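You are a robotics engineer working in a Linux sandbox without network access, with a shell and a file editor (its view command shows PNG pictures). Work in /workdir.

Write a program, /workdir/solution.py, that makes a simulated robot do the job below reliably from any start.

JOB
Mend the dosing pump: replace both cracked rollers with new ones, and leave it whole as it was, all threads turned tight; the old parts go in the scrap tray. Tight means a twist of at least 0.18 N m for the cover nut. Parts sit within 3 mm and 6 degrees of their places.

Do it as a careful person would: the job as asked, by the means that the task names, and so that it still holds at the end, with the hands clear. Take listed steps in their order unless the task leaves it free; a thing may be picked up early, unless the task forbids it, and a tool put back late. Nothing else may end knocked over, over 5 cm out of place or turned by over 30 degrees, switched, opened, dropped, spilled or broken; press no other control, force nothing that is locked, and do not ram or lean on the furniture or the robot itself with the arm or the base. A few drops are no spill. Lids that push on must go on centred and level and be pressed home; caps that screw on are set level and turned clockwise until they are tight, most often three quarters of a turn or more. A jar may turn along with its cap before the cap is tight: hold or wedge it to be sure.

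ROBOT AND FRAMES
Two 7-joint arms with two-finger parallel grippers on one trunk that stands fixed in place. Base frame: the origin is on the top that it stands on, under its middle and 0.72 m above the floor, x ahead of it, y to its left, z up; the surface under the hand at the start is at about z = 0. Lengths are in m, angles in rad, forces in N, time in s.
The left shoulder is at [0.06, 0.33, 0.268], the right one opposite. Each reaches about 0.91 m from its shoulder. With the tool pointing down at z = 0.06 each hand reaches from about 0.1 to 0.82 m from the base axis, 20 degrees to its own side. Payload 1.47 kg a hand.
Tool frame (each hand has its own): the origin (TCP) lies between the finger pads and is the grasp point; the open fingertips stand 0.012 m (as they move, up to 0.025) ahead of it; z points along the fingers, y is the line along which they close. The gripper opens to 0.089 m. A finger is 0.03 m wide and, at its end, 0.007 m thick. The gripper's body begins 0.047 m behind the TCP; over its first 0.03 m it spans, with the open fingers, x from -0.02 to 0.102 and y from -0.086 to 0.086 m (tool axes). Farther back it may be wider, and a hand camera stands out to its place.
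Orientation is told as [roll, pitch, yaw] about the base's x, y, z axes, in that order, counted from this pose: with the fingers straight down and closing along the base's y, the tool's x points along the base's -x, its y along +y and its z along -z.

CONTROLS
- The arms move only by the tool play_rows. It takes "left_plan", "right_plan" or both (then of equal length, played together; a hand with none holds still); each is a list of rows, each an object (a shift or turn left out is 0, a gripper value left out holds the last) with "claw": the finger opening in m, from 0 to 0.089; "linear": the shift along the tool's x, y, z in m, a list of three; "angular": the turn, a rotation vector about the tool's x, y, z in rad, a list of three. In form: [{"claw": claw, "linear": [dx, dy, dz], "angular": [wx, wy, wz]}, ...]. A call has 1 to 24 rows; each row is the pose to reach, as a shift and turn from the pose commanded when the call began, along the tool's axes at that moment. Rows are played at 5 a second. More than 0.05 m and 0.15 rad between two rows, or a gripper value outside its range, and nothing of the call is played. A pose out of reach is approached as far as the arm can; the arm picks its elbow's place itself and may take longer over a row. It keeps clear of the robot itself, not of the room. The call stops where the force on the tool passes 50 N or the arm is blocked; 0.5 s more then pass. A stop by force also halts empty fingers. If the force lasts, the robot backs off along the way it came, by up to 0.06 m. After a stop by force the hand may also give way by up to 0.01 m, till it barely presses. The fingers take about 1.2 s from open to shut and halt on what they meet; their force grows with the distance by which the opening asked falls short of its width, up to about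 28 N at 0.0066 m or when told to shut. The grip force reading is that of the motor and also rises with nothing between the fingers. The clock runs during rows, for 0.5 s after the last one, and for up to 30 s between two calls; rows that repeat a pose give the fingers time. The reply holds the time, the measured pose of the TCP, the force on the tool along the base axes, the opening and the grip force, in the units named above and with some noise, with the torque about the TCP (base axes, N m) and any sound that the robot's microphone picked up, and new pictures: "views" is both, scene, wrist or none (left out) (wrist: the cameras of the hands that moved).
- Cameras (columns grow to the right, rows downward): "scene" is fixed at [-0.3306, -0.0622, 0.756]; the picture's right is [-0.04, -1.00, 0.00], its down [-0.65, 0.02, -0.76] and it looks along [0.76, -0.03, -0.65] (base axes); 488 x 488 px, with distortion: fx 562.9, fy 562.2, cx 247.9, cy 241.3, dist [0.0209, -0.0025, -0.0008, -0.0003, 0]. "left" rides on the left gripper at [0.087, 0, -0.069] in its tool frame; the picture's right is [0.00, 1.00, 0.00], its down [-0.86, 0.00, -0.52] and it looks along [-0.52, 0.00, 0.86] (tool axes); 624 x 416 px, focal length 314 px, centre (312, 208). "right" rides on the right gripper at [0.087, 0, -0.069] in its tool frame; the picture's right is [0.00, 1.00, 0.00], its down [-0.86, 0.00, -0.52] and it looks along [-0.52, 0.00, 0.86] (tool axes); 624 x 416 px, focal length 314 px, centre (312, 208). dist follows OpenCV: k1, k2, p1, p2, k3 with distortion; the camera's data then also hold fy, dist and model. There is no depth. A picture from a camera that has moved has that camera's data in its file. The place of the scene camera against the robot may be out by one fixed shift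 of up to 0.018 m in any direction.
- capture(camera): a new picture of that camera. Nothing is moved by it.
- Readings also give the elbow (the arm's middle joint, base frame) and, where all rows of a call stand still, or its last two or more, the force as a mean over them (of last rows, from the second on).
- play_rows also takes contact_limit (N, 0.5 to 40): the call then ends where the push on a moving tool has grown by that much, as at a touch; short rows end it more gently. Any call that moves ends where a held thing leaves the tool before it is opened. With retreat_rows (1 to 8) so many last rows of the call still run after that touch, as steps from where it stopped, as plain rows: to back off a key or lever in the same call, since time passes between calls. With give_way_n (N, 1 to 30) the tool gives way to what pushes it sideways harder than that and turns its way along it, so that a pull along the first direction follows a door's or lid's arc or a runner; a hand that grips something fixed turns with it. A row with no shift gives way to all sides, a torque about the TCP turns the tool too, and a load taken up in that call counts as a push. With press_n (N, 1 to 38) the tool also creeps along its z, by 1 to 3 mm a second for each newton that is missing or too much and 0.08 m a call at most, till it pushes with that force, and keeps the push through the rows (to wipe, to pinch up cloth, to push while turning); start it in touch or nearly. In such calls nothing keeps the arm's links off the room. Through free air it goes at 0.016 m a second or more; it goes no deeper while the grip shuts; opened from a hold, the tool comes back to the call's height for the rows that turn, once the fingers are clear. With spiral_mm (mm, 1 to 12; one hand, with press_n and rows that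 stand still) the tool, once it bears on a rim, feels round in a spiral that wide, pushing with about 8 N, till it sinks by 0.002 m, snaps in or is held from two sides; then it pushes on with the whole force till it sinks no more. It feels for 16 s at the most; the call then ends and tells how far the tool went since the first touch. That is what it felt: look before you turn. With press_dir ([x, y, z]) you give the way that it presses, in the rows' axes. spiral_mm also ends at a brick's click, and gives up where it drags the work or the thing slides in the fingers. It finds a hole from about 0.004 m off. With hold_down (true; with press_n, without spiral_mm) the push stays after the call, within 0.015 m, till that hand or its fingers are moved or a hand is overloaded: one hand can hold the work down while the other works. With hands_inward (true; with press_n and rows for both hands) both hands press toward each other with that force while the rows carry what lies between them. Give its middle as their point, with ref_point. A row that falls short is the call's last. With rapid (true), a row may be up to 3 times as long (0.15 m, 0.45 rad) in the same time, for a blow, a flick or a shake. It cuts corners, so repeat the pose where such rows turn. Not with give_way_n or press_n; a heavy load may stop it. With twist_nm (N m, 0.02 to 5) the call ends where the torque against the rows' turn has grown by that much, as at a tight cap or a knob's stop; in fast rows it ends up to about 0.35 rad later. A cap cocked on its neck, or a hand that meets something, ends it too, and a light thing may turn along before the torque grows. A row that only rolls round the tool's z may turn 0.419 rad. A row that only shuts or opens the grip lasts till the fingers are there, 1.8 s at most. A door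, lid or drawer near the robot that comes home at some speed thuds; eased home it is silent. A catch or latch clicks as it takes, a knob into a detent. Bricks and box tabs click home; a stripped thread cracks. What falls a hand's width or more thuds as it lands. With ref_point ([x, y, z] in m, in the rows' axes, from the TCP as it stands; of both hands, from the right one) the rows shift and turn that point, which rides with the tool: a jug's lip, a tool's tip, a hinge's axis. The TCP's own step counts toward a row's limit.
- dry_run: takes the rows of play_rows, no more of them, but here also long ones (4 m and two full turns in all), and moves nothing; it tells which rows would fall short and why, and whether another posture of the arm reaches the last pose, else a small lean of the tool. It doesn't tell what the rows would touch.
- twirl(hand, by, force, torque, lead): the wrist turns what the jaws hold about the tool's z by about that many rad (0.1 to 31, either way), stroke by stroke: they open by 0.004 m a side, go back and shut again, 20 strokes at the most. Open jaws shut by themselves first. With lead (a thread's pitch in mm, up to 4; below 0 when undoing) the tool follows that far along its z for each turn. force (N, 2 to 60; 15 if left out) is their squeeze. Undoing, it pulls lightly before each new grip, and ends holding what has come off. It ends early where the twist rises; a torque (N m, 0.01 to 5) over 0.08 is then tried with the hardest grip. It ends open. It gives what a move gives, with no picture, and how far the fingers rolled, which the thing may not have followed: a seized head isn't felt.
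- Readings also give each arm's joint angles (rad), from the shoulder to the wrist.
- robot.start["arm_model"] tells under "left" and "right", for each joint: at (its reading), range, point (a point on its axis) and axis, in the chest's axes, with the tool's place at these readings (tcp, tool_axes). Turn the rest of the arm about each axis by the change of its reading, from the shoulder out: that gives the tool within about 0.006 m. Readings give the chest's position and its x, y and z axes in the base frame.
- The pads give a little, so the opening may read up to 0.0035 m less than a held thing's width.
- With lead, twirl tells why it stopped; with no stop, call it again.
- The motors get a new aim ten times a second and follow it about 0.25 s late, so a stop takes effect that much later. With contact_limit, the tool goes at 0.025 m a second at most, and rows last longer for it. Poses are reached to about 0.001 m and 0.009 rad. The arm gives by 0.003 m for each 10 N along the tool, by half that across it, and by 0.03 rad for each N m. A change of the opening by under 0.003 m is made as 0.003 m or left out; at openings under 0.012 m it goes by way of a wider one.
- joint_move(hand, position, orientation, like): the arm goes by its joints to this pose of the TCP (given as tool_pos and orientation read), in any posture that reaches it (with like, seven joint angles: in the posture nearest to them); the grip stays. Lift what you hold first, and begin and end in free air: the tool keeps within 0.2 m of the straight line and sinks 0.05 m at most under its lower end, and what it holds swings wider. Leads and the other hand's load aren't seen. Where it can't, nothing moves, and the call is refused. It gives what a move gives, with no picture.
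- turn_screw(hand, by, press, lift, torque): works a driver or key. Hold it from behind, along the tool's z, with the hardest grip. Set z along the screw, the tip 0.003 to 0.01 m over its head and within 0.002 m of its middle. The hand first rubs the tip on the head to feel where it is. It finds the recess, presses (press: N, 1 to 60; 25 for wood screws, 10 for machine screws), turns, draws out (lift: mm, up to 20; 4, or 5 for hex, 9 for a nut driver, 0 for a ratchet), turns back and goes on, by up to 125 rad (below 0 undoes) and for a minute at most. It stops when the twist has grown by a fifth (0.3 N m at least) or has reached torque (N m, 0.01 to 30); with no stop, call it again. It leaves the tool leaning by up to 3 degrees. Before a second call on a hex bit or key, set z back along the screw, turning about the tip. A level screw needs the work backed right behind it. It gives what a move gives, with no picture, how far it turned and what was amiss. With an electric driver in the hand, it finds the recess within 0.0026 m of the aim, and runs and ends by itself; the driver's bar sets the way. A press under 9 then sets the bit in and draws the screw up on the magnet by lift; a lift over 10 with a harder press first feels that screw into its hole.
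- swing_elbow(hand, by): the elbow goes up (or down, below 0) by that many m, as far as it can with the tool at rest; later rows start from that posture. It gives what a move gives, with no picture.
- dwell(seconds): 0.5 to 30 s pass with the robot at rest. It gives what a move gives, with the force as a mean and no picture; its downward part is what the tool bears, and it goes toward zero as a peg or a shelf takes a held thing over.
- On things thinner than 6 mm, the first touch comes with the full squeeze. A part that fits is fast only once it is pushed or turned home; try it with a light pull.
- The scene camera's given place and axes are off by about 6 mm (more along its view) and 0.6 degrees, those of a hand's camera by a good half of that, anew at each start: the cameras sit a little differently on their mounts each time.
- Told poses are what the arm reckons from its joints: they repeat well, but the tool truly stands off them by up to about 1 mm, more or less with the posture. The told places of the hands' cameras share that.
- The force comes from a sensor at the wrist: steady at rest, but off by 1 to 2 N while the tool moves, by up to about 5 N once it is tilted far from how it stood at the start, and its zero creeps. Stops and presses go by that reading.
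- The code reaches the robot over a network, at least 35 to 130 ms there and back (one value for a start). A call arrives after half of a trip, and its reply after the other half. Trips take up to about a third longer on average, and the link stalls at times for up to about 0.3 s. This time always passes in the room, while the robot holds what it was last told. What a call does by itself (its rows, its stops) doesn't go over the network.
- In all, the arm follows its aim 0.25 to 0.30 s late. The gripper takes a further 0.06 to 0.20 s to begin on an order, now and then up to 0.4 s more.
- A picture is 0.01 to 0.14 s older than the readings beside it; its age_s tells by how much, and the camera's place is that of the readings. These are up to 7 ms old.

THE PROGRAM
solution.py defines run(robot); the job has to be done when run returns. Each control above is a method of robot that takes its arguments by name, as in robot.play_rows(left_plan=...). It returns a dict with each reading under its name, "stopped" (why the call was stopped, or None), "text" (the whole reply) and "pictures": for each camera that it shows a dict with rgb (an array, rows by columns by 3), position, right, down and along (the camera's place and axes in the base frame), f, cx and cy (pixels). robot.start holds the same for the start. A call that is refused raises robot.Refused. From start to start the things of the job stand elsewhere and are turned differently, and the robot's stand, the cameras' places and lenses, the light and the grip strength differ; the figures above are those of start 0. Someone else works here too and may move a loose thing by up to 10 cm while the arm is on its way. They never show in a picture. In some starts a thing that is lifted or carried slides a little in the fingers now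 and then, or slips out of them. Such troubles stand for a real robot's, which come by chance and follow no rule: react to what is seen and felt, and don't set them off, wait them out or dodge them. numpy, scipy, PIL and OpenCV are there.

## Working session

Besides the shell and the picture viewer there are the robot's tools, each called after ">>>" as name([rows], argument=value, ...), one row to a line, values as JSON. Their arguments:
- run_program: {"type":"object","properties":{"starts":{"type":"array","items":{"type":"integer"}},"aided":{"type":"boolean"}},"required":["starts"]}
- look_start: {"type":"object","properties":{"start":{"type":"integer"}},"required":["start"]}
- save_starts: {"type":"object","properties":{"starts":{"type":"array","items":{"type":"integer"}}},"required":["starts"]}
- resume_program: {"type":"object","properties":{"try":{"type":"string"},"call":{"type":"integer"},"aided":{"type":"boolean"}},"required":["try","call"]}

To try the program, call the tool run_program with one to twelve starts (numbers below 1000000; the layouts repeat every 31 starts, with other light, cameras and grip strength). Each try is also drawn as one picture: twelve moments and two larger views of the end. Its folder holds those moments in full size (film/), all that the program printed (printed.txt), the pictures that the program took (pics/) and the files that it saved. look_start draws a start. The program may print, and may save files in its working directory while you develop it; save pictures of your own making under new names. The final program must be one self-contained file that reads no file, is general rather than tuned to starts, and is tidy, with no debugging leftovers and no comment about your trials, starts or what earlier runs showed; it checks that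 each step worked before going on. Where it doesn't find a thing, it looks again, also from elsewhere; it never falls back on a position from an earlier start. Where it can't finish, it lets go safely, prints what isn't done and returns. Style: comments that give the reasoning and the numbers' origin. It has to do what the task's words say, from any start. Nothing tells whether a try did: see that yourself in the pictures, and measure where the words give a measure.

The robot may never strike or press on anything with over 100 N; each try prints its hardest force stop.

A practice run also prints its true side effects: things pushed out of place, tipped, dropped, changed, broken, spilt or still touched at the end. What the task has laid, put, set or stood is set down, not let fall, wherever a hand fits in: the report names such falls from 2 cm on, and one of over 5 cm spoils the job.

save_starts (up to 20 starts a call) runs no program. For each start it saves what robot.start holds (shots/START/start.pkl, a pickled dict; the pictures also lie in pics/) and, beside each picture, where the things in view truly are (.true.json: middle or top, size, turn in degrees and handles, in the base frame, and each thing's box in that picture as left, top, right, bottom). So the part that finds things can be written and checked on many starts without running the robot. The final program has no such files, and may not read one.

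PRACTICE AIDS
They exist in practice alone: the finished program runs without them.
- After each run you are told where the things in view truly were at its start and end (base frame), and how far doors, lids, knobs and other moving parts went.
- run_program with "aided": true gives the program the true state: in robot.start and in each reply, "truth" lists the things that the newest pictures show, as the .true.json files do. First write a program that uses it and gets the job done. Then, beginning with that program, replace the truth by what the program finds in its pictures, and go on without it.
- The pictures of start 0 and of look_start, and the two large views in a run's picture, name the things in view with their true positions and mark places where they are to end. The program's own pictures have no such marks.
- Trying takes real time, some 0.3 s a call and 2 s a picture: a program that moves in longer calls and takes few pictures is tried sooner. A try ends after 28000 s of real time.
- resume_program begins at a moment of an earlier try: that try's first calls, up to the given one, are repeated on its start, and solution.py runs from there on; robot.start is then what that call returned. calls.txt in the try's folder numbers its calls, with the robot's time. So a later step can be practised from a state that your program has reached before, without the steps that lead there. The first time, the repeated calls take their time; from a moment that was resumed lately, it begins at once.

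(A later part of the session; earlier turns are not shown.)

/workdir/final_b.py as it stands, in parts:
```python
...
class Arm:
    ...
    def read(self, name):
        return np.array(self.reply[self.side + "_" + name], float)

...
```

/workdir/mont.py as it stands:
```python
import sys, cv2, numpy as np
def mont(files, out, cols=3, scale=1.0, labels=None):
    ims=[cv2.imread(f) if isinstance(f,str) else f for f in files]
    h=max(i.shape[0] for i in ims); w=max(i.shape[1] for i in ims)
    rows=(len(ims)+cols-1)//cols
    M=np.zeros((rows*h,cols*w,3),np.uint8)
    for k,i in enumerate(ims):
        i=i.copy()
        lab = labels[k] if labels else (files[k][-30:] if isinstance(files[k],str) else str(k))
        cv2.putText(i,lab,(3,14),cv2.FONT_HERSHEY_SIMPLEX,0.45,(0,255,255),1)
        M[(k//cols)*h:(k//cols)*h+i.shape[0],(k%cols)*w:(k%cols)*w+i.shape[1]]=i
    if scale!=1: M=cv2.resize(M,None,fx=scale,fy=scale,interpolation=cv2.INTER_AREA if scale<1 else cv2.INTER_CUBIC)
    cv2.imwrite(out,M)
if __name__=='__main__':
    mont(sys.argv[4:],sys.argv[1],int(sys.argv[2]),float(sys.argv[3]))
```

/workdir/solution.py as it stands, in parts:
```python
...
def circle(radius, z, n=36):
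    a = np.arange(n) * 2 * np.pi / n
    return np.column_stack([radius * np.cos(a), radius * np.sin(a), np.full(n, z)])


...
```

>>> run_program(starts=[482,483,484,485,486,487,488,489,490,491])

```text
start 482: the program ran to its end; ended at 729 s after 414 calls; force stops 0; side effects: none; picture: runs/066_start482/film.png
truly, at the start (base frame, m): pump tube middle [0.26, -0.15, 0.063], turned -90.0 degrees; roller middle [0.352, -0.272, 0.015], turned -70.0 degrees; roller middle [0.37, -0.125, 0.015], turned 80.0 degrees; rotor bar middle [0.272, -0.15, 0.082], turned -90.0 degrees; pump cover middle [0.262, -0.15, 0.088], turned -90.0 degrees; rotor cap middle [0.272, -0.15, 0.094], turned -90.0 degrees; cover nut middle [0.262, -0.088, 0.118], turned -90.0 degrees; cover nut middle [0.262, -0.212, 0.118], turned -90.0 degrees; cracked roller middle [0.272, -0.129, 0.065], turned -90.0 degrees; cracked roller middle [0.272, -0.171, 0.065], turned -90.0 degrees; leaflet middle [0.589, -0.038, 0.133], turned -81.0 degrees; scrap screen middle [0.348, -0.442, 0.017], turned 1.0 degrees; scrap screen middle [0.35, -0.603, 0.017], turned -1.0 degrees; scrap tray middle [0.255, 0.24, 0.018], turned -90.0 degrees
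truly, at the end (base frame, m): pump tube middle [0.26, -0.15, 0.063], turned -90.0 degrees; roller middle [0.272, -0.129, 0.065], turned -118.0 degrees; roller middle [0.272, -0.171, 0.065], turned -11.0 degrees; rotor bar middle [0.272, -0.15, 0.082], turned -90.0 degrees; pump cover middle [0.261, -0.15, 0.088], turned -90.0 degrees; rotor cap middle [0.272, -0.15, 0.094], turned -89.0 degrees; cover nut middle [0.262, -0.088, 0.118], turned 136.0 degrees; cover nut middle [0.262, -0.212, 0.118], turned 120.0 degrees; cracked roller middle [0.276, 0.241, 0.019], turned -30.0 degrees; cracked roller middle [0.275, 0.211, 0.019], turned -90.0 degrees; scrap top [0.255, 0.24, 0.007], turned -90.0 degrees; scrap screen middle [0.348, -0.442, 0.017], turned 1.0 degrees; scrap screen middle [0.35, -0.603, 0.017], turned -1.0 degrees; leaflet middle [0.589, -0.038, 0.133], turned -81.0 degrees; rinse arm middle [0.257, -0.565, 0.014], turned -90.0 degrees; wash arm middle [0.193, -0.56, 0.016], turned -90.0 degrees
The pump is mended.

start 483: the program ran to its end; ended at 752 s after 429 calls; force stops 0; side effects: none; picture: runs/066_start483/film.png
truly, at the start (base frame, m): pump tube middle [0.26, -0.15, 0.063], turned -90.0 degrees; roller middle [0.312, -0.269, 0.015], turned -169.0 degrees; roller middle [0.167, -0.261, 0.015], turned 47.0 degrees; rotor bar middle [0.272, -0.15, 0.082], turned -90.0 degrees; pump cover middle [0.262, -0.15, 0.088], turned -90.0 degrees; rotor cap middle [0.272, -0.15, 0.094], turned -90.0 degrees; cover nut middle [0.262, -0.088, 0.118], turned -90.0 degrees; cover nut middle [0.262, -0.212, 0.118], turned -90.0 degrees; cracked roller middle [0.272, -0.129, 0.065], turned -90.0 degrees; cracked roller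 middle [0.272, -0.171, 0.065], turned -90.0 degrees; scrap top [0.255, 0.24, 0.007], turned -90.0 degrees; scrap screen middle [0.348, -0.442, 0.017], turned 1.0 degrees; leaflet middle [0.559, 0.033, 0.133], turned -82.0 degrees; scrap screen middle [0.35, -0.603, 0.017], turned -1.0 degrees; rinse arm middle [0.257, -0.565, 0.014], turned -90.0 degrees; wash arm middle [0.193, -0.56, 0.016], turned -90.0 degrees
truly, at the end (base frame, m): pump tube middle [0.26, -0.15, 0.063], turned -90.0 degrees; roller middle [0.272, -0.17, 0.065], turned 30.0 degrees; roller middle [0.272, -0.129, 0.065], turned 67.0 degrees; rotor bar middle [0.272, -0.15, 0.082], turned -90.0 degrees; pump cover middle [0.262, -0.15, 0.088], turned -90.0 degrees; rotor cap middle [0.272, -0.15, 0.094], turned -90.0 degrees; cover nut middle [0.262, -0.088, 0.118], turned 100.0 degrees; cover nut middle [0.262, -0.212, 0.118], turned -126.0 degrees; cracked roller middle [0.277, 0.238, 0.019], turned -29.0 degrees; cracked roller middle [0.278, 0.208, 0.019], turned -68.0 degrees; scrap screen middle [0.348, -0.442, 0.017], turned 1.0 degrees; scrap screen middle [0.35, -0.603, 0.017], turned -1.0 degrees; rinse arm middle [0.257, -0.565, 0.014], turned -90.0 degrees; leaflet middle [0.559, 0.033, 0.133], turned -82.0 degrees; wash arm middle [0.193, -0.56, 0.016], turned -90.0 degrees
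The pump is mended.

start 484: the program ran to its end; ended at 808 s after 459 calls; force stops 0; side effects: none; picture: runs/066_start484/film.png
truly, at the start (base frame, m): pump tube middle [0.26, -0.15, 0.063], turned -90.0 degrees; roller middle [0.12, -0.227, 0.012], turned -90.0 degrees; roller middle [0.377, -0.114, 0.015], turned 139.0 degrees; rotor bar middle [0.272, -0.15, 0.082], turned -90.0 degrees; pump cover middle [0.262, -0.15, 0.088], turned -90.0 degrees; rotor cap middle [0.272, -0.15, 0.094], turned -90.0 degrees; cover nut middle [0.262, -0.088, 0.118], turned -90.0 degrees; cover nut middle [0.262, -0.212, 0.118], turned -90.0 degrees; cracked roller middle [0.272, -0.129, 0.065], turned -90.0 degrees; cracked roller middle [0.272, -0.171, 0.065], turned -90.0 degrees; leaflet middle [0.575, -0.048, 0.133], turned -74.0 degrees; scrap tray middle [0.255, 0.24, 0.018], turned -90.0 degrees; scrap screen middle [0.348, -0.442, 0.017], turned 1.0 degrees
truly, at the end (base frame, m): pump tube middle [0.26, -0.15, 0.063], turned -90.0 degrees; roller middle [0.272, -0.13, 0.065], turned -121.0 degrees; roller middle [0.272, -0.17, 0.065], turned 41.0 degrees; rotor bar middle [0.272, -0.15, 0.082], turned -90.0 degrees; pump cover middle [0.263, -0.15, 0.088], turned -90.0 degrees; rotor cap middle [0.272, -0.15, 0.094], turned -90.0 degrees; cover nut middle [0.262, -0.088, 0.118], turned 134.0 degrees; cover nut middle [0.262, -0.212, 0.118], turned 102.0 degrees; cracked roller middle [0.276, 0.241, 0.019], turned -28.0 degrees; cracked roller middle [0.277, 0.21, 0.019], turned -106.0 degrees; scrap top [0.255, 0.24, 0.007], turned -90.0 degrees; scrap screen middle [0.348, -0.442, 0.017], turned 1.0 degrees; leaflet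 middle [0.575, -0.048, 0.133], turned -74.0 degrees; scrap screen middle [0.35, -0.603, 0.017], turned -1.0 degrees; rinse arm middle [0.257, -0.565, 0.014], turned -90.0 degrees; wash arm middle [0.193, -0.56, 0.016], turned -90.0 degrees
Trying again: the cover slipped out of the fingers
The pump is mended.

start 485: the program ran to its end; ended at 722 s after 416 calls; force stops 0; side effects: none; picture: runs/066_start485/film.png
truly, at the start (base frame, m): pump tube middle [0.21, -0.15, 0.063], turned -90.0 degrees; roller middle [0.312, -0.09, 0.015], turned 164.0 degrees; roller middle [0.131, -0.028, 0.015], turned -176.0 degrees; rotor bar middle [0.222, -0.15, 0.082], turned -90.0 degrees; pump cover middle [0.212, -0.15, 0.088], turned -90.0 degrees; rotor cap middle [0.222, -0.15, 0.094], turned -90.0 degrees; cover nut middle [0.212, -0.088, 0.118], turned -90.0 degrees; cover nut middle [0.212, -0.212, 0.118], turned -90.0 degrees; cracked roller middle [0.222, -0.129, 0.065], turned -90.0 degrees; cracked roller middle [0.222, -0.171, 0.065], turned -90.0 degrees; scrap top [0.171, 0.168, 0.007], turned -161.0 degrees; leaflet middle [0.532, -0.06, 0.133], turned -100.0 degrees; scrap screen middle [0.298, -0.442, 0.017], turned 1.0 degrees; scrap screen middle [0.3, -0.603, 0.017], turned -1.0 degrees
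truly, at the end (base frame, m): pump tube middle [0.21, -0.15, 0.063], turned -90.0 degrees; roller middle [0.222, -0.17, 0.065], turned 75.0 degrees; roller middle [0.222, -0.129, 0.065], turned -56.0 degrees; rotor bar middle [0.222, -0.15, 0.082], turned -90.0 degrees; pump cover middle [0.212, -0.151, 0.088], turned -90.0 degrees; rotor cap middle [0.222, -0.15, 0.094], turned -81.0 degrees; cover nut middle [0.212, -0.088, 0.118], turned 169.0 degrees; cover nut middle [0.212, -0.212, 0.118], turned 120.0 degrees; cracked roller middle [0.179, 0.145, 0.019], turned -60.0 degrees; cracked roller middle [0.187, 0.124, 0.019], turned -60.0 degrees; scrap top [0.171, 0.168, 0.007], turned -161.0 degrees; scrap screen middle [0.298, -0.442, 0.017], turned 1.0 degrees; leaflet middle [0.532, -0.06, 0.133], turned -100.0 degrees; scrap screen middle [0.3, -0.603, 0.017], turned -1.0 degrees; rinse arm middle [0.207, -0.565, 0.014], turned -90.0 degrees
The pump is mended.

start 486: the program ran to its end; ended at 885 s after 644 calls; force stops 0; side effects: none; picture: runs/066_start486/film.png
truly, at the start (base frame, m): pump tube middle [0.16, -0.15, 0.063], turned -90.0 degrees; roller middle [0.19, 0.07, 0.015], turned -36.0 degrees; rotor bar middle [0.172, -0.15, 0.082], turned -90.0 degrees; pump cover middle [0.162, -0.15, 0.088], turned -90.0 degrees; rotor cap middle [0.172, -0.15, 0.094], turned -90.0 degrees; cover nut middle [0.162, -0.088, 0.118], turned -90.0 degrees; cover nut middle [0.162, -0.212, 0.118], turned -90.0 degrees; cracked roller middle [0.172, -0.171, 0.065], turned -90.0 degrees; scrap top [0.142, 0.184, 0.007], turned 72.0 degrees; leaflet middle [0.495, -0.02, 0.133], turned -100.0 degrees; scrap screen middle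 [0.248, -0.442, 0.017], turned 1.0 degrees
truly, at the end (base frame, m): pump tube middle [0.16, -0.15, 0.063], turned -90.0 degrees; roller middle [0.172, -0.17, 0.065], turned -50.0 degrees; rotor bar middle [0.172, -0.15, 0.082], turned -90.0 degrees; pump cover middle [0.162, -0.151, 0.088], turned -90.0 degrees; rotor cap middle [0.172, -0.15, 0.094], turned -100.0 degrees; cover nut middle [0.162, -0.088, 0.118], turned -87.0 degrees; cover nut middle [0.162, -0.212, 0.118], turned -97.0 degrees; cracked roller middle [0.154, 0.147, 0.019], turned -120.0 degrees; cracked roller middle [0.185, 0.17, 0.019], turned 180.0 degrees; scrap top [0.142, 0.184, 0.007], turned 72.0 degrees; scrap screen middle [0.248, -0.442, 0.017], turned 1.0 degrees; scrap screen middle [0.25, -0.603, 0.017], turned -1.0 degrees; leaflet middle [0.495, -0.02, 0.133], turned -100.0 degrees
The pump is mended.

start 487: the program ran to its end; ended at 774 s after 449 calls; force stops 0; side effects: none; picture: runs/066_start487/film.png
truly, at the start (base frame, m): pump tube middle [0.26, -0.25, 0.063], turned -90.0 degrees; roller middle [0.252, -0.06, 0.015], turned 170.0 degrees; roller middle [0.346, -0.094, 0.015], turned 133.0 degrees; rotor bar middle [0.272, -0.25, 0.082], turned -90.0 degrees; pump cover middle [0.262, -0.25, 0.088], turned -90.0 degrees; rotor cap middle [0.272, -0.25, 0.094], turned -90.0 degrees; cover nut middle [0.262, -0.188, 0.118], turned -90.0 degrees; cover nut middle [0.262, -0.312, 0.118], turned -90.0 degrees; cracked roller middle [0.272, -0.229, 0.065], turned -90.0 degrees; cracked roller middle [0.272, -0.271, 0.065], turned -90.0 degrees; scrap screen middle [0.348, -0.542, 0.017], turned 1.0 degrees; leaflet middle [0.558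, -0.125, 0.133], turned -100.0 degrees; scrap screen middle [0.35, -0.703, 0.017], turned -1.0 degrees; scrap tray middle [0.144, 0.07, 0.017], turned -91.0 degrees
truly, at the end (base frame, m): pump tube middle [0.26, -0.25, 0.063], turned -90.0 degrees; roller middle [0.272, -0.229, 0.065], turned 84.0 degrees; roller middle [0.272, -0.27, 0.065], turned 105.0 degrees; rotor bar middle [0.272, -0.25, 0.082], turned -90.0 degrees; pump cover middle [0.263, -0.25, 0.088], turned -90.0 degrees; rotor cap middle [0.272, -0.25, 0.094], turned -111.0 degrees; cover nut middle [0.262, -0.188, 0.118], turned -58.0 degrees; cover nut middle [0.262, -0.312, 0.118], turned 105.0 degrees; scrap screen middle [0.348, -0.542, 0.017], turned 1.0 degrees; leaflet middle [0.558, -0.125, 0.133], turned -100.0 degrees; scrap screen middle [0.35, -0.703, 0.017], turned -1.0 degrees; rinse arm middle [0.257, -0.665, 0.014], turned -90.0 degrees; wash arm middle [0.193, -0.66, 0.016], turned -90.0 degrees
Trying again: the nut slipped out of the fingers
Trying again: the nut slipped out of the fingers
The pump is mended.

start 488: the program ran to its end; ended at 802 s after 455 calls; force stops 0; side effects: none; picture: runs/066_start488/film.png
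truly, at the start (base frame, m): pump tube middle [0.361, -0.276, 0.063], turned -45.0 degrees; roller middle [0.26, -0.365, 0.012], turned 103.0 degrees; roller middle [0.22, -0.208, 0.015], turned -17.0 degrees; rotor bar middle [0.369, -0.267, 0.082], turned -45.0 degrees; pump cover middle [0.362, -0.274, 0.088], turned -45.0 degrees; rotor cap middle [0.369, -0.267, 0.094], turned -45.0 degrees; cover nut middle [0.318, -0.231, 0.118], turned -45.0 degrees; cover nut middle [0.406, -0.318, 0.118], turned -45.0 degrees; cracked roller middle [0.355, -0.253, 0.065], turned -45.0 degrees; cracked roller middle [0.384, -0.282, 0.065], turned -45.0 degrees; scrap top [0.297, -0.102, 0.007], turned 29.0 degrees; leaflet middle [0.509, 0.0, 0.133], turned -45.0 degrees; scrap tray middle [0.297, -0.102, 0.018], turned 29.0 degrees; scrap screen middle [0.629, -0.42, 0.017], turned 46.0 degrees
truly, at the end (base frame, m): pump tube middle [0.361, -0.276, 0.063], turned -45.0 degrees; roller middle [0.384, -0.281, 0.065], turned 99.0 degrees; roller middle [0.355, -0.252, 0.065], turned -141.0 degrees; rotor bar middle [0.369, -0.267, 0.082], turned -45.0 degrees; pump cover middle [0.362, -0.274, 0.088], turned -45.0 degrees; rotor cap middle [0.369, -0.267, 0.094], turned -54.0 degrees; cover nut middle [0.318, -0.231, 0.118], turned -62.0 degrees; cover nut middle [0.406, -0.318, 0.118], turned 80.0 degrees; cracked roller middle [0.298, -0.101, 0.019], turned 0.0 degrees; cracked roller middle [0.271, -0.116, 0.019], turned 30.0 degrees; scrap top [0.297, -0.102, 0.007], turned 29.0 degrees; scrap screen middle [0.629, -0.42, 0.017], turned 46.0 degrees; scrap tray middle [0.297, -0.102, 0.018], turned 29.0 degrees; leaflet middle [0.509, 0.0, 0.133], turned -45.0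 degrees
The pump is mended.

start 489: the program ran to its end; ended at 1055 s after 547 calls; force stops 0; side effects: none; picture: runs/066_start489/film.png
truly, at the start (base frame, m): pump tube middle [0.26, -0.15, 0.063], turned -90.0 degrees; roller middle [0.146, 0.014, 0.012], turned -93.0 degrees; roller middle [0.092, -0.183, 0.012], turned 39.0 degrees; rotor bar middle [0.272, -0.15, 0.082], turned -90.0 degrees; pump cover middle [0.262, -0.15, 0.088], turned -90.0 degrees; rotor cap middle [0.272, -0.15, 0.094], turned -90.0 degrees; cover nut middle [0.262, -0.088, 0.118], turned -90.0 degrees; cover nut middle [0.262, -0.212, 0.118], turned -90.0 degrees; cracked roller middle [0.272, -0.171, 0.065], turned -90.0 degrees; scrap top [0.255, 0.24, 0.007], turned -90.0 degrees; leaflet middle [0.59, 0.048, 0.133], turned -91.0 degrees; scrap screen middle [0.348, -0.442, 0.017], turned 1.0 degrees; scrap tray middle [0.255, 0.24, 0.018], turned -90.0 degrees
truly, at the end (base frame, m): pump tube middle [0.26, -0.15, 0.063], turned -90.0 degrees; rotor bar middle [0.363, 0.09, 0.008], turned -86.0 degrees; pump cover middle [0.27, 0.064, 0.04], turned -90.0 degrees; rotor cap middle [0.14, -0.146, 0.007], turned -160.0 degrees; cover nut middle [0.396, -0.191, 0.012], turned 131.0 degrees; cover nut middle [0.4, 0.064, 0.012], turned 147.0 degrees; cracked roller middle [0.28, 0.241, 0.019], turned -15.0 degrees; cracked roller middle [0.281, 0.211, 0.019], turned -89.0 degrees; scrap top [0.255, 0.24, 0.007], turned -90.0 degrees; pump barrel middle [0.375, 0.66, 0.049], turned -90.0 degrees; spring middle [0.3, 0.655, 0.028], turned -90.0 degrees; spring middle [0.235, 0.66, 0.028], turned -90.0 degrees; scrap tray middle [0.255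, 0.24, 0.018], turned -90.0 degrees; scrap screen middle [0.35, -0.603, 0.017], turned -1.0 degrees; rinse arm middle [0.257, -0.565, 0.014], turned -90.0 degrees; wash arm middle [0.193, -0.56, 0.016], turned -90.0 degrees
Trying again: the fingers closed to 0.0 mm, which is not the rotor bar
Trying again: the fingers closed to 0.0 mm, which is not the rotor bar
Trying again: the fingers closed to 0.0 mm, which is not the rotor bar
Trying again: the rotor bar is not to be seen
Trying again: the rotor bar is not to be seen
Trying again: the rotor bar is not to be seen
Stopped: the rotor bar is not to be seen
Not done: fit rotor bar, fit rotor cap, fit cover, fit nut, fit nut

start 490: the program ran to its end; ended at 710 s after 393 calls; force stops 0; side effects: none; picture: runs/066_start490/film.png
truly, at the start (base frame, m): pump tube middle [0.26, -0.15, 0.063], turned -90.0 degrees; roller middle [0.192, 0.077, 0.015], turned 105.0 degrees; roller middle [0.111, 0.112, 0.012], turned 18.0 degrees; rotor bar middle [0.272, -0.15, 0.082], turned -90.0 degrees; pump cover middle [0.262, -0.15, 0.088], turned -90.0 degrees; rotor cap middle [0.272, -0.15, 0.094], turned -90.0 degrees; cover nut middle [0.262, -0.088, 0.118], turned -90.0 degrees; cover nut middle [0.262, -0.212, 0.118], turned -90.0 degrees; cracked roller middle [0.272, -0.129, 0.065], turned -90.0 degrees; cracked roller middle [0.272, -0.171, 0.065], turned -90.0 degrees; scrap top [0.255, 0.24, 0.007], turned -90.0 degrees; leaflet middle [0.579, 0.007, 0.133], turned -79.0 degrees; scrap screen middle [0.348, -0.442, 0.017], turned 1.0 degrees; scrap tray middle [0.255, 0.24, 0.018], turned -90.0 degrees; scrap screen middle [0.35, -0.603, 0.017], turned -1.0 degrees
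truly, at the end (base frame, m): pump tube middle [0.26, -0.15, 0.063], turned -90.0 degrees; roller middle [0.272, -0.13, 0.065], turned 75.0 degrees; roller middle [0.272, -0.171, 0.065], turned 9.0 degrees; rotor bar middle [0.272, -0.15, 0.082], turned -90.0 degrees; pump cover middle [0.262, -0.15, 0.088], turned -90.0 degrees; rotor cap middle [0.272, -0.15, 0.094], turned -90.0 degrees; cover nut middle [0.262, -0.088, 0.118], turned -178.0 degrees; cover nut middle [0.262, -0.212, 0.118], turned -16.0 degrees; cracked roller middle [0.278, 0.244, 0.019], turned -30.0 degrees; cracked roller middle [0.277, 0.214, 0.019], turned -90.0 degrees; scrap top [0.255, 0.24, 0.007], turned -90.0 degrees; scrap screen middle [0.348, -0.442, 0.017], turned 1.0 degrees; scrap screen middle [0.35, -0.603, 0.017], turned -1.0 degrees; rinse arm middle [0.257, -0.565, 0.014], turned -90.0 degrees; leaflet middle [0.579, 0.007, 0.133], turned -79.0 degrees; wash arm middle [0.193, -0.56, 0.016], turned -90.0 degrees
The pump is mended.

start 491: the program ran to its end; ended at 727 s after 421 calls; force stops 0; side effects: none; picture: runs/066_start491/film.png
truly, at the start (base frame, m): pump tube middle [0.26, -0.15, 0.063], turned -90.0 degrees; roller middle [0.156, 0.103, 0.013], turned 169.0 degrees; roller middle [0.226, -0.003, 0.015], turned -15.0 degrees; rotor bar middle [0.272, -0.15, 0.082], turned -90.0 degrees; pump cover middle [0.262, -0.15, 0.088], turned -90.0 degrees; rotor cap middle [0.272, -0.15, 0.094], turned -90.0 degrees; cover nut middle [0.262, -0.088, 0.118], turned -90.0 degrees; cover nut middle [0.262, -0.212, 0.118], turned -90.0 degrees; cracked roller middle [0.272, -0.129, 0.065], turned -90.0 degrees; cracked roller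 middle [0.272, -0.171, 0.065], turned -90.0 degrees; scrap top [0.255, 0.24, 0.007], turned -90.0 degrees; scrap screen middle [0.348, -0.442, 0.017], turned 1.0 degrees; rinse arm middle [0.257, -0.565, 0.014], turned -90.0 degrees; leaflet middle [0.592, -0.051, 0.133], turned -101.0 degrees; scrap screen middle [0.35, -0.603, 0.017], turned -1.0 degrees; scrap tray middle [0.255, 0.24, 0.018], turned -90.0 degrees
truly, at the end (base frame, m): pump tube middle [0.26, -0.15, 0.063], turned -90.0 degrees; roller middle [0.272, -0.171, 0.065], turned 137.0 degrees; roller middle [0.272, -0.13, 0.065], turned -85.0 degrees; rotor bar middle [0.272, -0.15, 0.082], turned -90.0 degrees; pump cover middle [0.263, -0.15, 0.088], turned -90.0 degrees; rotor cap middle [0.272, -0.15, 0.094], turned -90.0 degrees; cover nut middle [0.262, -0.088, 0.118], turned -139.0 degrees; cover nut middle [0.262, -0.212, 0.118], turned 3.0 degrees; cracked roller middle [0.277, 0.239, 0.019], turned -30.0 degrees; cracked roller middle [0.278, 0.21, 0.019], turned -89.0 degrees; scrap top [0.255, 0.24, 0.007], turned -90.0 degrees; scrap screen middle [0.348, -0.442, 0.017], turned 1.0 degrees; scrap screen middle [0.35, -0.603, 0.017], turned -1.0 degrees; leaflet middle [0.592, -0.051, 0.133], turned -101.0 degrees; rinse arm middle [0.257, -0.565, 0.014], turned -90.0 degrees; wash arm middle [0.193, -0.56, 0.016], turned -90.0 degrees
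The pump is mended.
```

```bash
cd /workdir; cmp solution.py final_b.py && echo same; python -c "import ast;ast.parse(open('solution.py').read());print('parses')"; ls runs/066_start489 runs/066_start489/pics | head -120; cat runs/066_start489/printed.txt | tail -30; cat t59.py
```

```text
same
parses
runs/066_start489:
calls.txt
film
film.png
pics
printed.txt
solution.py

runs/066_start489/pics:
000_left.json
000_left.png
000_right.json
000_right.png
000_scene.json
000_scene.png
006_left.json
006_left.png
013_left.json
013_left.png
019_left.json
019_left.png
025_left.json
025_left.png
029_left.json
029_left.png
189_left.json
189_left.png
195_left.json
195_left.png
204_left.json
204_left.png
209_left.json
209_left.png
214_left.json
214_left.png
218_left.json
218_left.png
224_left.json
224_left.png
228_left.json
228_left.png
235_left.json
235_left.png
238_left.json
238_left.png
243_left.json
243_left.png
250_left.json
250_left.png
255_left.json
255_left.png
258_left.json
258_left.png
262_left.json
262_left.png
267_left.json
267_left.png
270_left.json
270_left.png
273_left.json
273_left.png
276_left.json
276_left.png
290_left.json
290_left.png
300_left.json
300_left.png
303_left.json
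303_left.png
306_left.json
306_left.png
320_left.json
320_left.png
324_left.json
324_left.png
328_left.json
328_left.png
331_left.json
331_left.png
335_left.json
335_left.png
344_left.json
344_left.png
359_left.json
359_left.png
363_left.json
363_left.png
366_left.json
366_left.png
369_left.json
369_left.png
373_left.json
373_left.png
378_left.json
378_left.png
381_left.json
381_left.png
384_left.json
384_left.png
388_left.json
388_left.png
392_left.json
392_left.png
396_left.json
396_left.png
399_left.json
399_left.png
402_left.json
402_left.png
405_left.json
405_left.png
408_left.json
408_left.png
413_left.json
413_left.png
419_left.json
419_left.png
428_left.json
428_left.png
431_left.json
Trying again: the fingers closed to 0.0 mm, which is not the rotor bar
Trying again: the fingers closed to 0.0 mm, which is not the rotor bar
Trying again: the fingers closed to 0.0 mm, which is not the rotor bar
Trying again: the rotor bar is not to be seen
Trying again: the rotor bar is not to be seen
Trying again: the rotor bar is not to be seen
Stopped: the rotor bar is not to be seen
Not done: fit rotor bar, fit rotor cap, fit cover, fit nut, fit nut
import glob,cv2,numpy as np,json
from mont import mont
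fs=sorted(glob.glob('runs/065_start479/pics/*.png'),key=lambda f:int(f.split('/')[-1].split('_')[0]))
sel=[]
for f in fs:
    d=json.load(open(f[:-4]+'.json'))
    if 'left' not in f: continue
    p=np.array([0.176,0.137,0.02])-d['position']; z=p@d['along']; u=p@d['right']/z*314+312; v=p@d['down']/z*314+208
    if z>0 and 40<u<584 and 30<v<330: sel.append(f)
print(len(fs),[f.split('/')[-1] for f in sel][-12:])
mont([cv2.imread(f) for f in sel[-4:]],'v/a.png',2,0.8)
```

View /workdir/runs/066_start489/film.png

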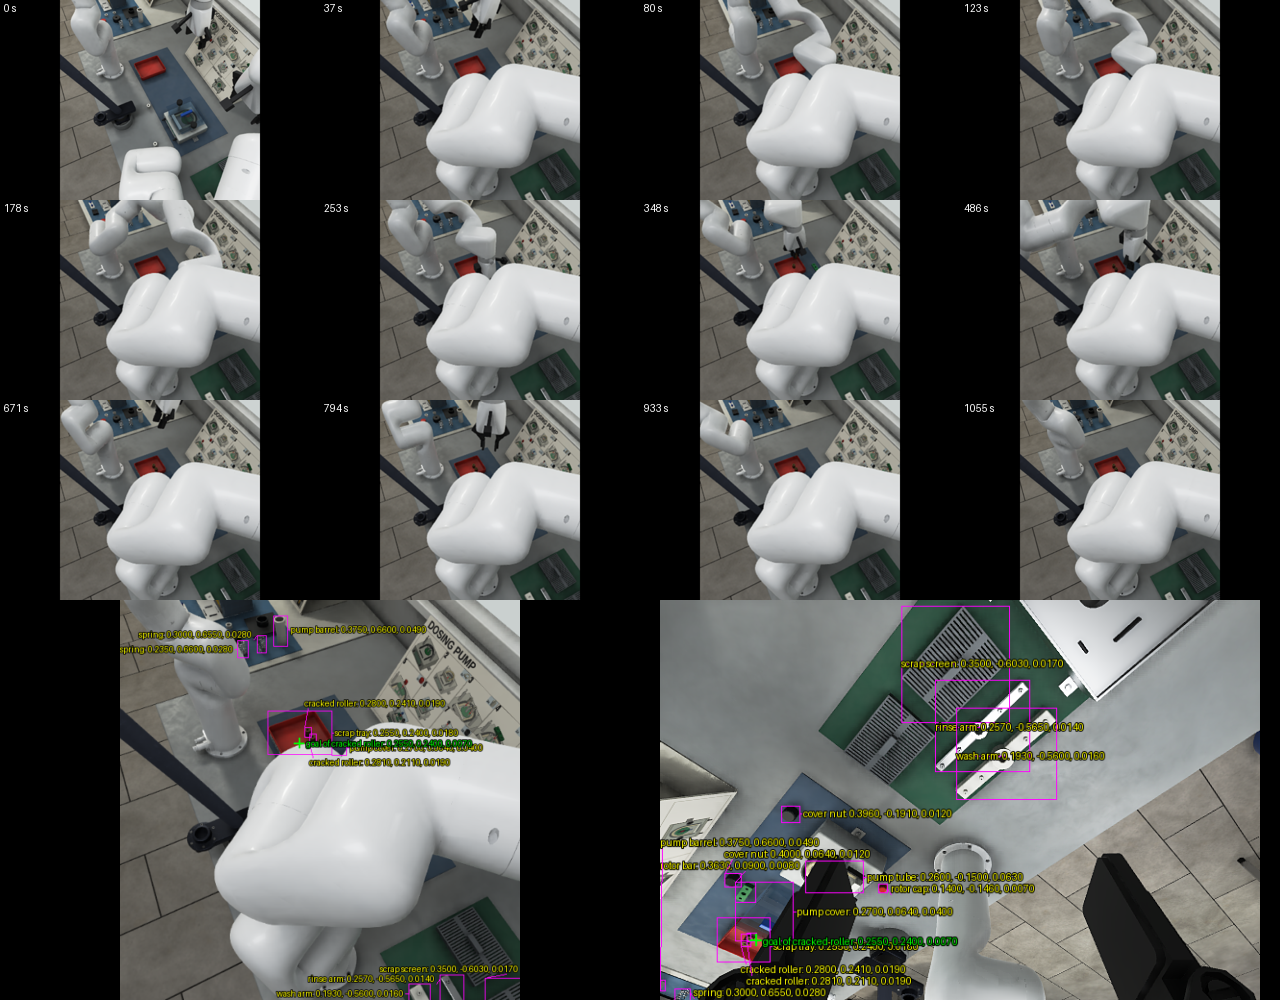

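```bash
cd /workdir; cat > t60.py <<'E'
import glob,cv2,numpy as np,json
from mont import mont
def near(run,P):
    fs=sorted(glob.glob(run+'/pics/*.png'),key=lambda f:int(f.split('/')[-1].split('_')[0]))
    sel=[]
    for f in fs:
        if 'scene' in f: continue
        d=json.load(open(f[:-4]+'.json'))
        p=np.array(P)-d['position']; z=p@d['along']; u=p@d['right']/z*314+312; v=p@d['down']/z*314+208
        if z>0 and 40<u<584 and 30<v<330: sel.append((f,z,u,v))
    return sel
s=near('runs/066_start489',[0.363,0.09,0.008])
print([(f.split('/')[-1],round(z,2)) for f,z,u,v in s])
ims=[]
for f,z,u,v in [x for x in s if x[1]<0.22][:9]:
    im=cv2.imread(f); cv2.putText(im,f.split('/')[-1],(5,25),0,0.8,(0,255,255),2); cv2.circle(im,(int(u),int(v)),4,(255,0,255),1); ims.append(im)
mont(ims,'v/a.png',3,0.8)
s=near('runs/066_start487',[0.144,0.07,0.02])
print([(f.split('/')[-1],round(z,2)) for f,z,u,v in s][-12:])
mont([cv2.imread(x[0]) for x in s[-4:]],'v/b.png',2,0.8)
E
python t60.py; sed -n 255,345p runs/066_start489/calls.txt | cut -c1-200; grep -n "^def " solution.py | head -150
```

```text
[('000_left.png', np.float64(0.37)), ('006_left.png', np.float64(0.49)), ('013_left.png', np.float64(0.31)), ('025_left.png', np.float64(0.47)), ('029_left.png', np.float64(0.46)), ('267_left.png', np.float64(0.39)), ('270_left.png', np.float64(0.2)), ('273_left.png', np.float64(0.2)), ('276_left.png', np.float64(0.2)), ('290_left.png', np.float64(0.39)), ('300_left.png', np.float64(0.2)), ('303_left.png', np.float64(0.2)), ('306_left.png', np.float64(0.2)), ('320_left.png', np.float64(0.39)), ('324_left.png', np.float64(0.2)), ('328_left.png', np.float64(0.2)), ('331_left.png', np.float64(0.2)), ('335_left.png', np.float64(0.39)), ('344_left.png', np.float64(0.46)), ('359_left.png',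 np.float64(0.39)), ('363_left.png', np.float64(0.2)), ('366_left.png', np.float64(0.2)), ('369_left.png', np.float64(0.2)), ('373_left.png', np.float64(0.39)), ('381_left.png', np.float64(0.29)), ('388_left.png', np.float64(0.46)), ('392_left.png', np.float64(0.47)), ('396_left.png', np.float64(0.46)), ('399_left.png', np.float64(0.47)), ('402_left.png', np.float64(0.45)), ('405_left.png', np.float64(0.45)), ('408_left.png', np.float64(0.47)), ('413_left.png', np.float64(0.46)), ('419_left.png', np.float64(0.39)), ('428_left.png', np.float64(0.2)), ('431_left.png', np.float64(0.2)), ('434_left.png', np.float64(0.2)), ('439_left.png', np.float64(0.39)), ('443_left.png', np.float64(0.46)), ('446_left.png', np.float64(0.46)), ('449_left.png', np.float64(0.46)), ('452_left.png', np.float64(0.19)), ('455_left.png', np.float64(0.19)), ('458_left.png', np.float64(0.2)), ('463_left.png', np.float64(0.47)), ('467_left.png', np.float64(0.45)), ('471_left.png', np.float64(0.45)), ('474_left.png', np.float64(0.47)), ('479_left.png', np.float64(0.46)), ('485_left.png', np.float64(0.39)), ('494_left.png', np.float64(0.2)), ('497_left.png', np.float64(0.2)), ('500_left.png', np.float64(0.2)), ('504_left.png', np.float64(0.39)), ('509_left.png', np.float64(0.46)), ('512_left.png', np.float64(0.47)), ('515_left.png', np.float64(0.46)), ('518_left.png', np.float64(0.47)), ('521_left.png', np.float64(0.45)), ('524_left.png', np.float64(0.45)), ('527_left.png', np.float64(0.47)), ('532_left.png', np.float64(0.46)), ('538_left.png', np.float64(0.39)), ('547_left.png', np.float64(0.2)), ('550_left.png', np.float64(0.2)), ('553_left.png', np.float64(0.2)), ('557_left.png', np.float64(0.39)), ('566_left.png', np.float64(0.46)), ('569_left.png', np.float64(0.46)), ('572_left.png', np.float64(0.46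)), ('576_left.png', np.float64(0.19)), ('579_left.png', np.float64(0.19)), ('582_left.png', np.float64(0.2)), ('586_left.png', np.float64(0.47)), ('589_left.png', np.float64(0.45)), ('592_left.png', np.float64(0.45)), ('596_left.png', np.float64(0.47)), ('601_left.png', np.float64(0.46))]
[('028_left.png', np.float64(0.43)), ('031_left.png', np.float64(0.44)), ('091_left.png', np.float64(0.38)), ('096_left.png', np.float64(0.15)), ('099_left.png', np.float64(0.22)), ('104_left.png', np.float64(0.22)), ('122_left.png', np.float64(0.37)), ('131_left.png', np.float64(0.19)), ('238_left.png', np.float64(0.22)), ('243_left.png', np.float64(0.16)), ('252_left.png', np.float64(0.2)), ('257_left.png', np.float64(0.15))]
255 488.9 s dry_run
256 494.5 s play_rows
257 495.4 s play_rows
258 495.5 s capture
259 495.9 s dry_run
260 499.3 s play_rows
261 499.4 s capture
262 499.7 s dry_run
263 503.2 s play_rows
264 503.3 s capture
265 506.9 s play_rows
266 507.1 s dry_run
267 508.7 s play_rows
268 510.8 s play_rows
269 513.4 s play_rows
270 515.0 s play_rows
271 516.8 s play_rows
272 518.3 s play_rows
273 520.2 s play_rows
274 520.3 s dry_run
275 525.8 s play_rows
276 528.4 s play_rows
277 528.6 s capture
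278 533.7 s swing_elbow
279 533.8 s dry_run
280 537.3 s play_rows
281 537.4 s capture
282 537.7 s dry_run
283 541.2 s play_rows
284 541.3 s capture
285 541.6 s dry_run
286 545.1 s play_rows
287 545.2 s capture
288 547.3 s dry_run
289 552.8 s play_rows
290 555.0 s play_rows
291 555.1 s capture
292 559.8 s swing_elbow
293 559.9 s dry_run
294 560.1 s dry_run
295 564.8 s play_rows
296 565.7 s swing_elbow
297 565.9 s dry_run
298 570.7 s play_rows
299 570.8 s capture
300 574.3 s play_rows
301 574.4 s dry_run
302 579.9 s play_rows
303 582.9 s play_rows
304 585.2 s play_rows
305 587.9 s play_rows
306 590.4 s play_rows
307 593.3 s play_rows
308 594.5 s play_rows
309 596.0 s play_rows
310 596.1 s dry_run
311 601.6 s play_rows
312 604.3 s play_rows
313 604.4 s capture
314 608.8 s swing_elbow
315 608.9 s dry_run
316 612.4 s play_rows
317 612.5 s capture
318 612.9 s dry_run
319 616.4 s play_rows
320 616.5 s capture
321 616.8 s dry_run
322 620.2 s play_rows
323 620.4 s capture
324 622.7 s dry_run
325 628.1 s play_rows
326 630.4 s play_rows
327 630.5 s capture
328 634.8 s swing_elbow
329 634.9 s dry_run
330 639.0 s play_rows
331 639.1 s capture
332 639.4 s dry_run
333 642.9 s play_rows
334 643.0 s capture
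335 643.2 s dry_run
336 646.7 s play_rows
337 646.8 s capture
338 649.1 s dry_run
339 654.6 s play_rows
340 657.8 s play_rows
341 658.0 s capture
342 661.9 s swing_elbow
343 662.0 s dry_run
344 664.9 s play_rows
345 665.0 s capture
35:def wrap(a):
39:def unit(angle):
43:def at(xy, z):
309:def turned(yaw):
314:def circle(radius, z, n=36):
319:def cylinder(radius, height, bevel=0.001):
324:def block(half_x, half_y, height, bevel=0.001):
331:def skin(sections, count=6, rounding=0.0):
341:def disc(radius):
345:def blurred(image, sigma):
349:def ring_values(image, radius):
354:def peaks(image, least):
365:def weights(tint):
370:def white_balance(picture):
479:def outline_edges(view, shape, place, axes, tint, reach):
512:def edge_misses(view, edges, place, axes):
573:def settle(view, kind, top, yaw, reaches=(7, 4, 3)):
591:def mat_share(view, kind, place):
598:def ring_places(view):
612:def sightings(view, kind, floor=None):
671:def likeness(view, kind):
679:def patches(view, kind, distance):
686:def attitudes(kind):
815:def fit_pump(views, pump, mount, mount_play, reaches):
842:def spot_pump(view):
872:def fingers(opening):
876:def finger_bodies(opening):
882:def hand_points(opening):
980:def heading(axes):
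1059:def best_lean(up):
1065:def grip_pose(kind, top, yaw, pitch=0.0, shift=0.0):
1076:def any_grips(kind, lie):
1418:def ring_merit(kind, seen):
1423:def ring_lie(views, top):
2174:def run(robot):
```

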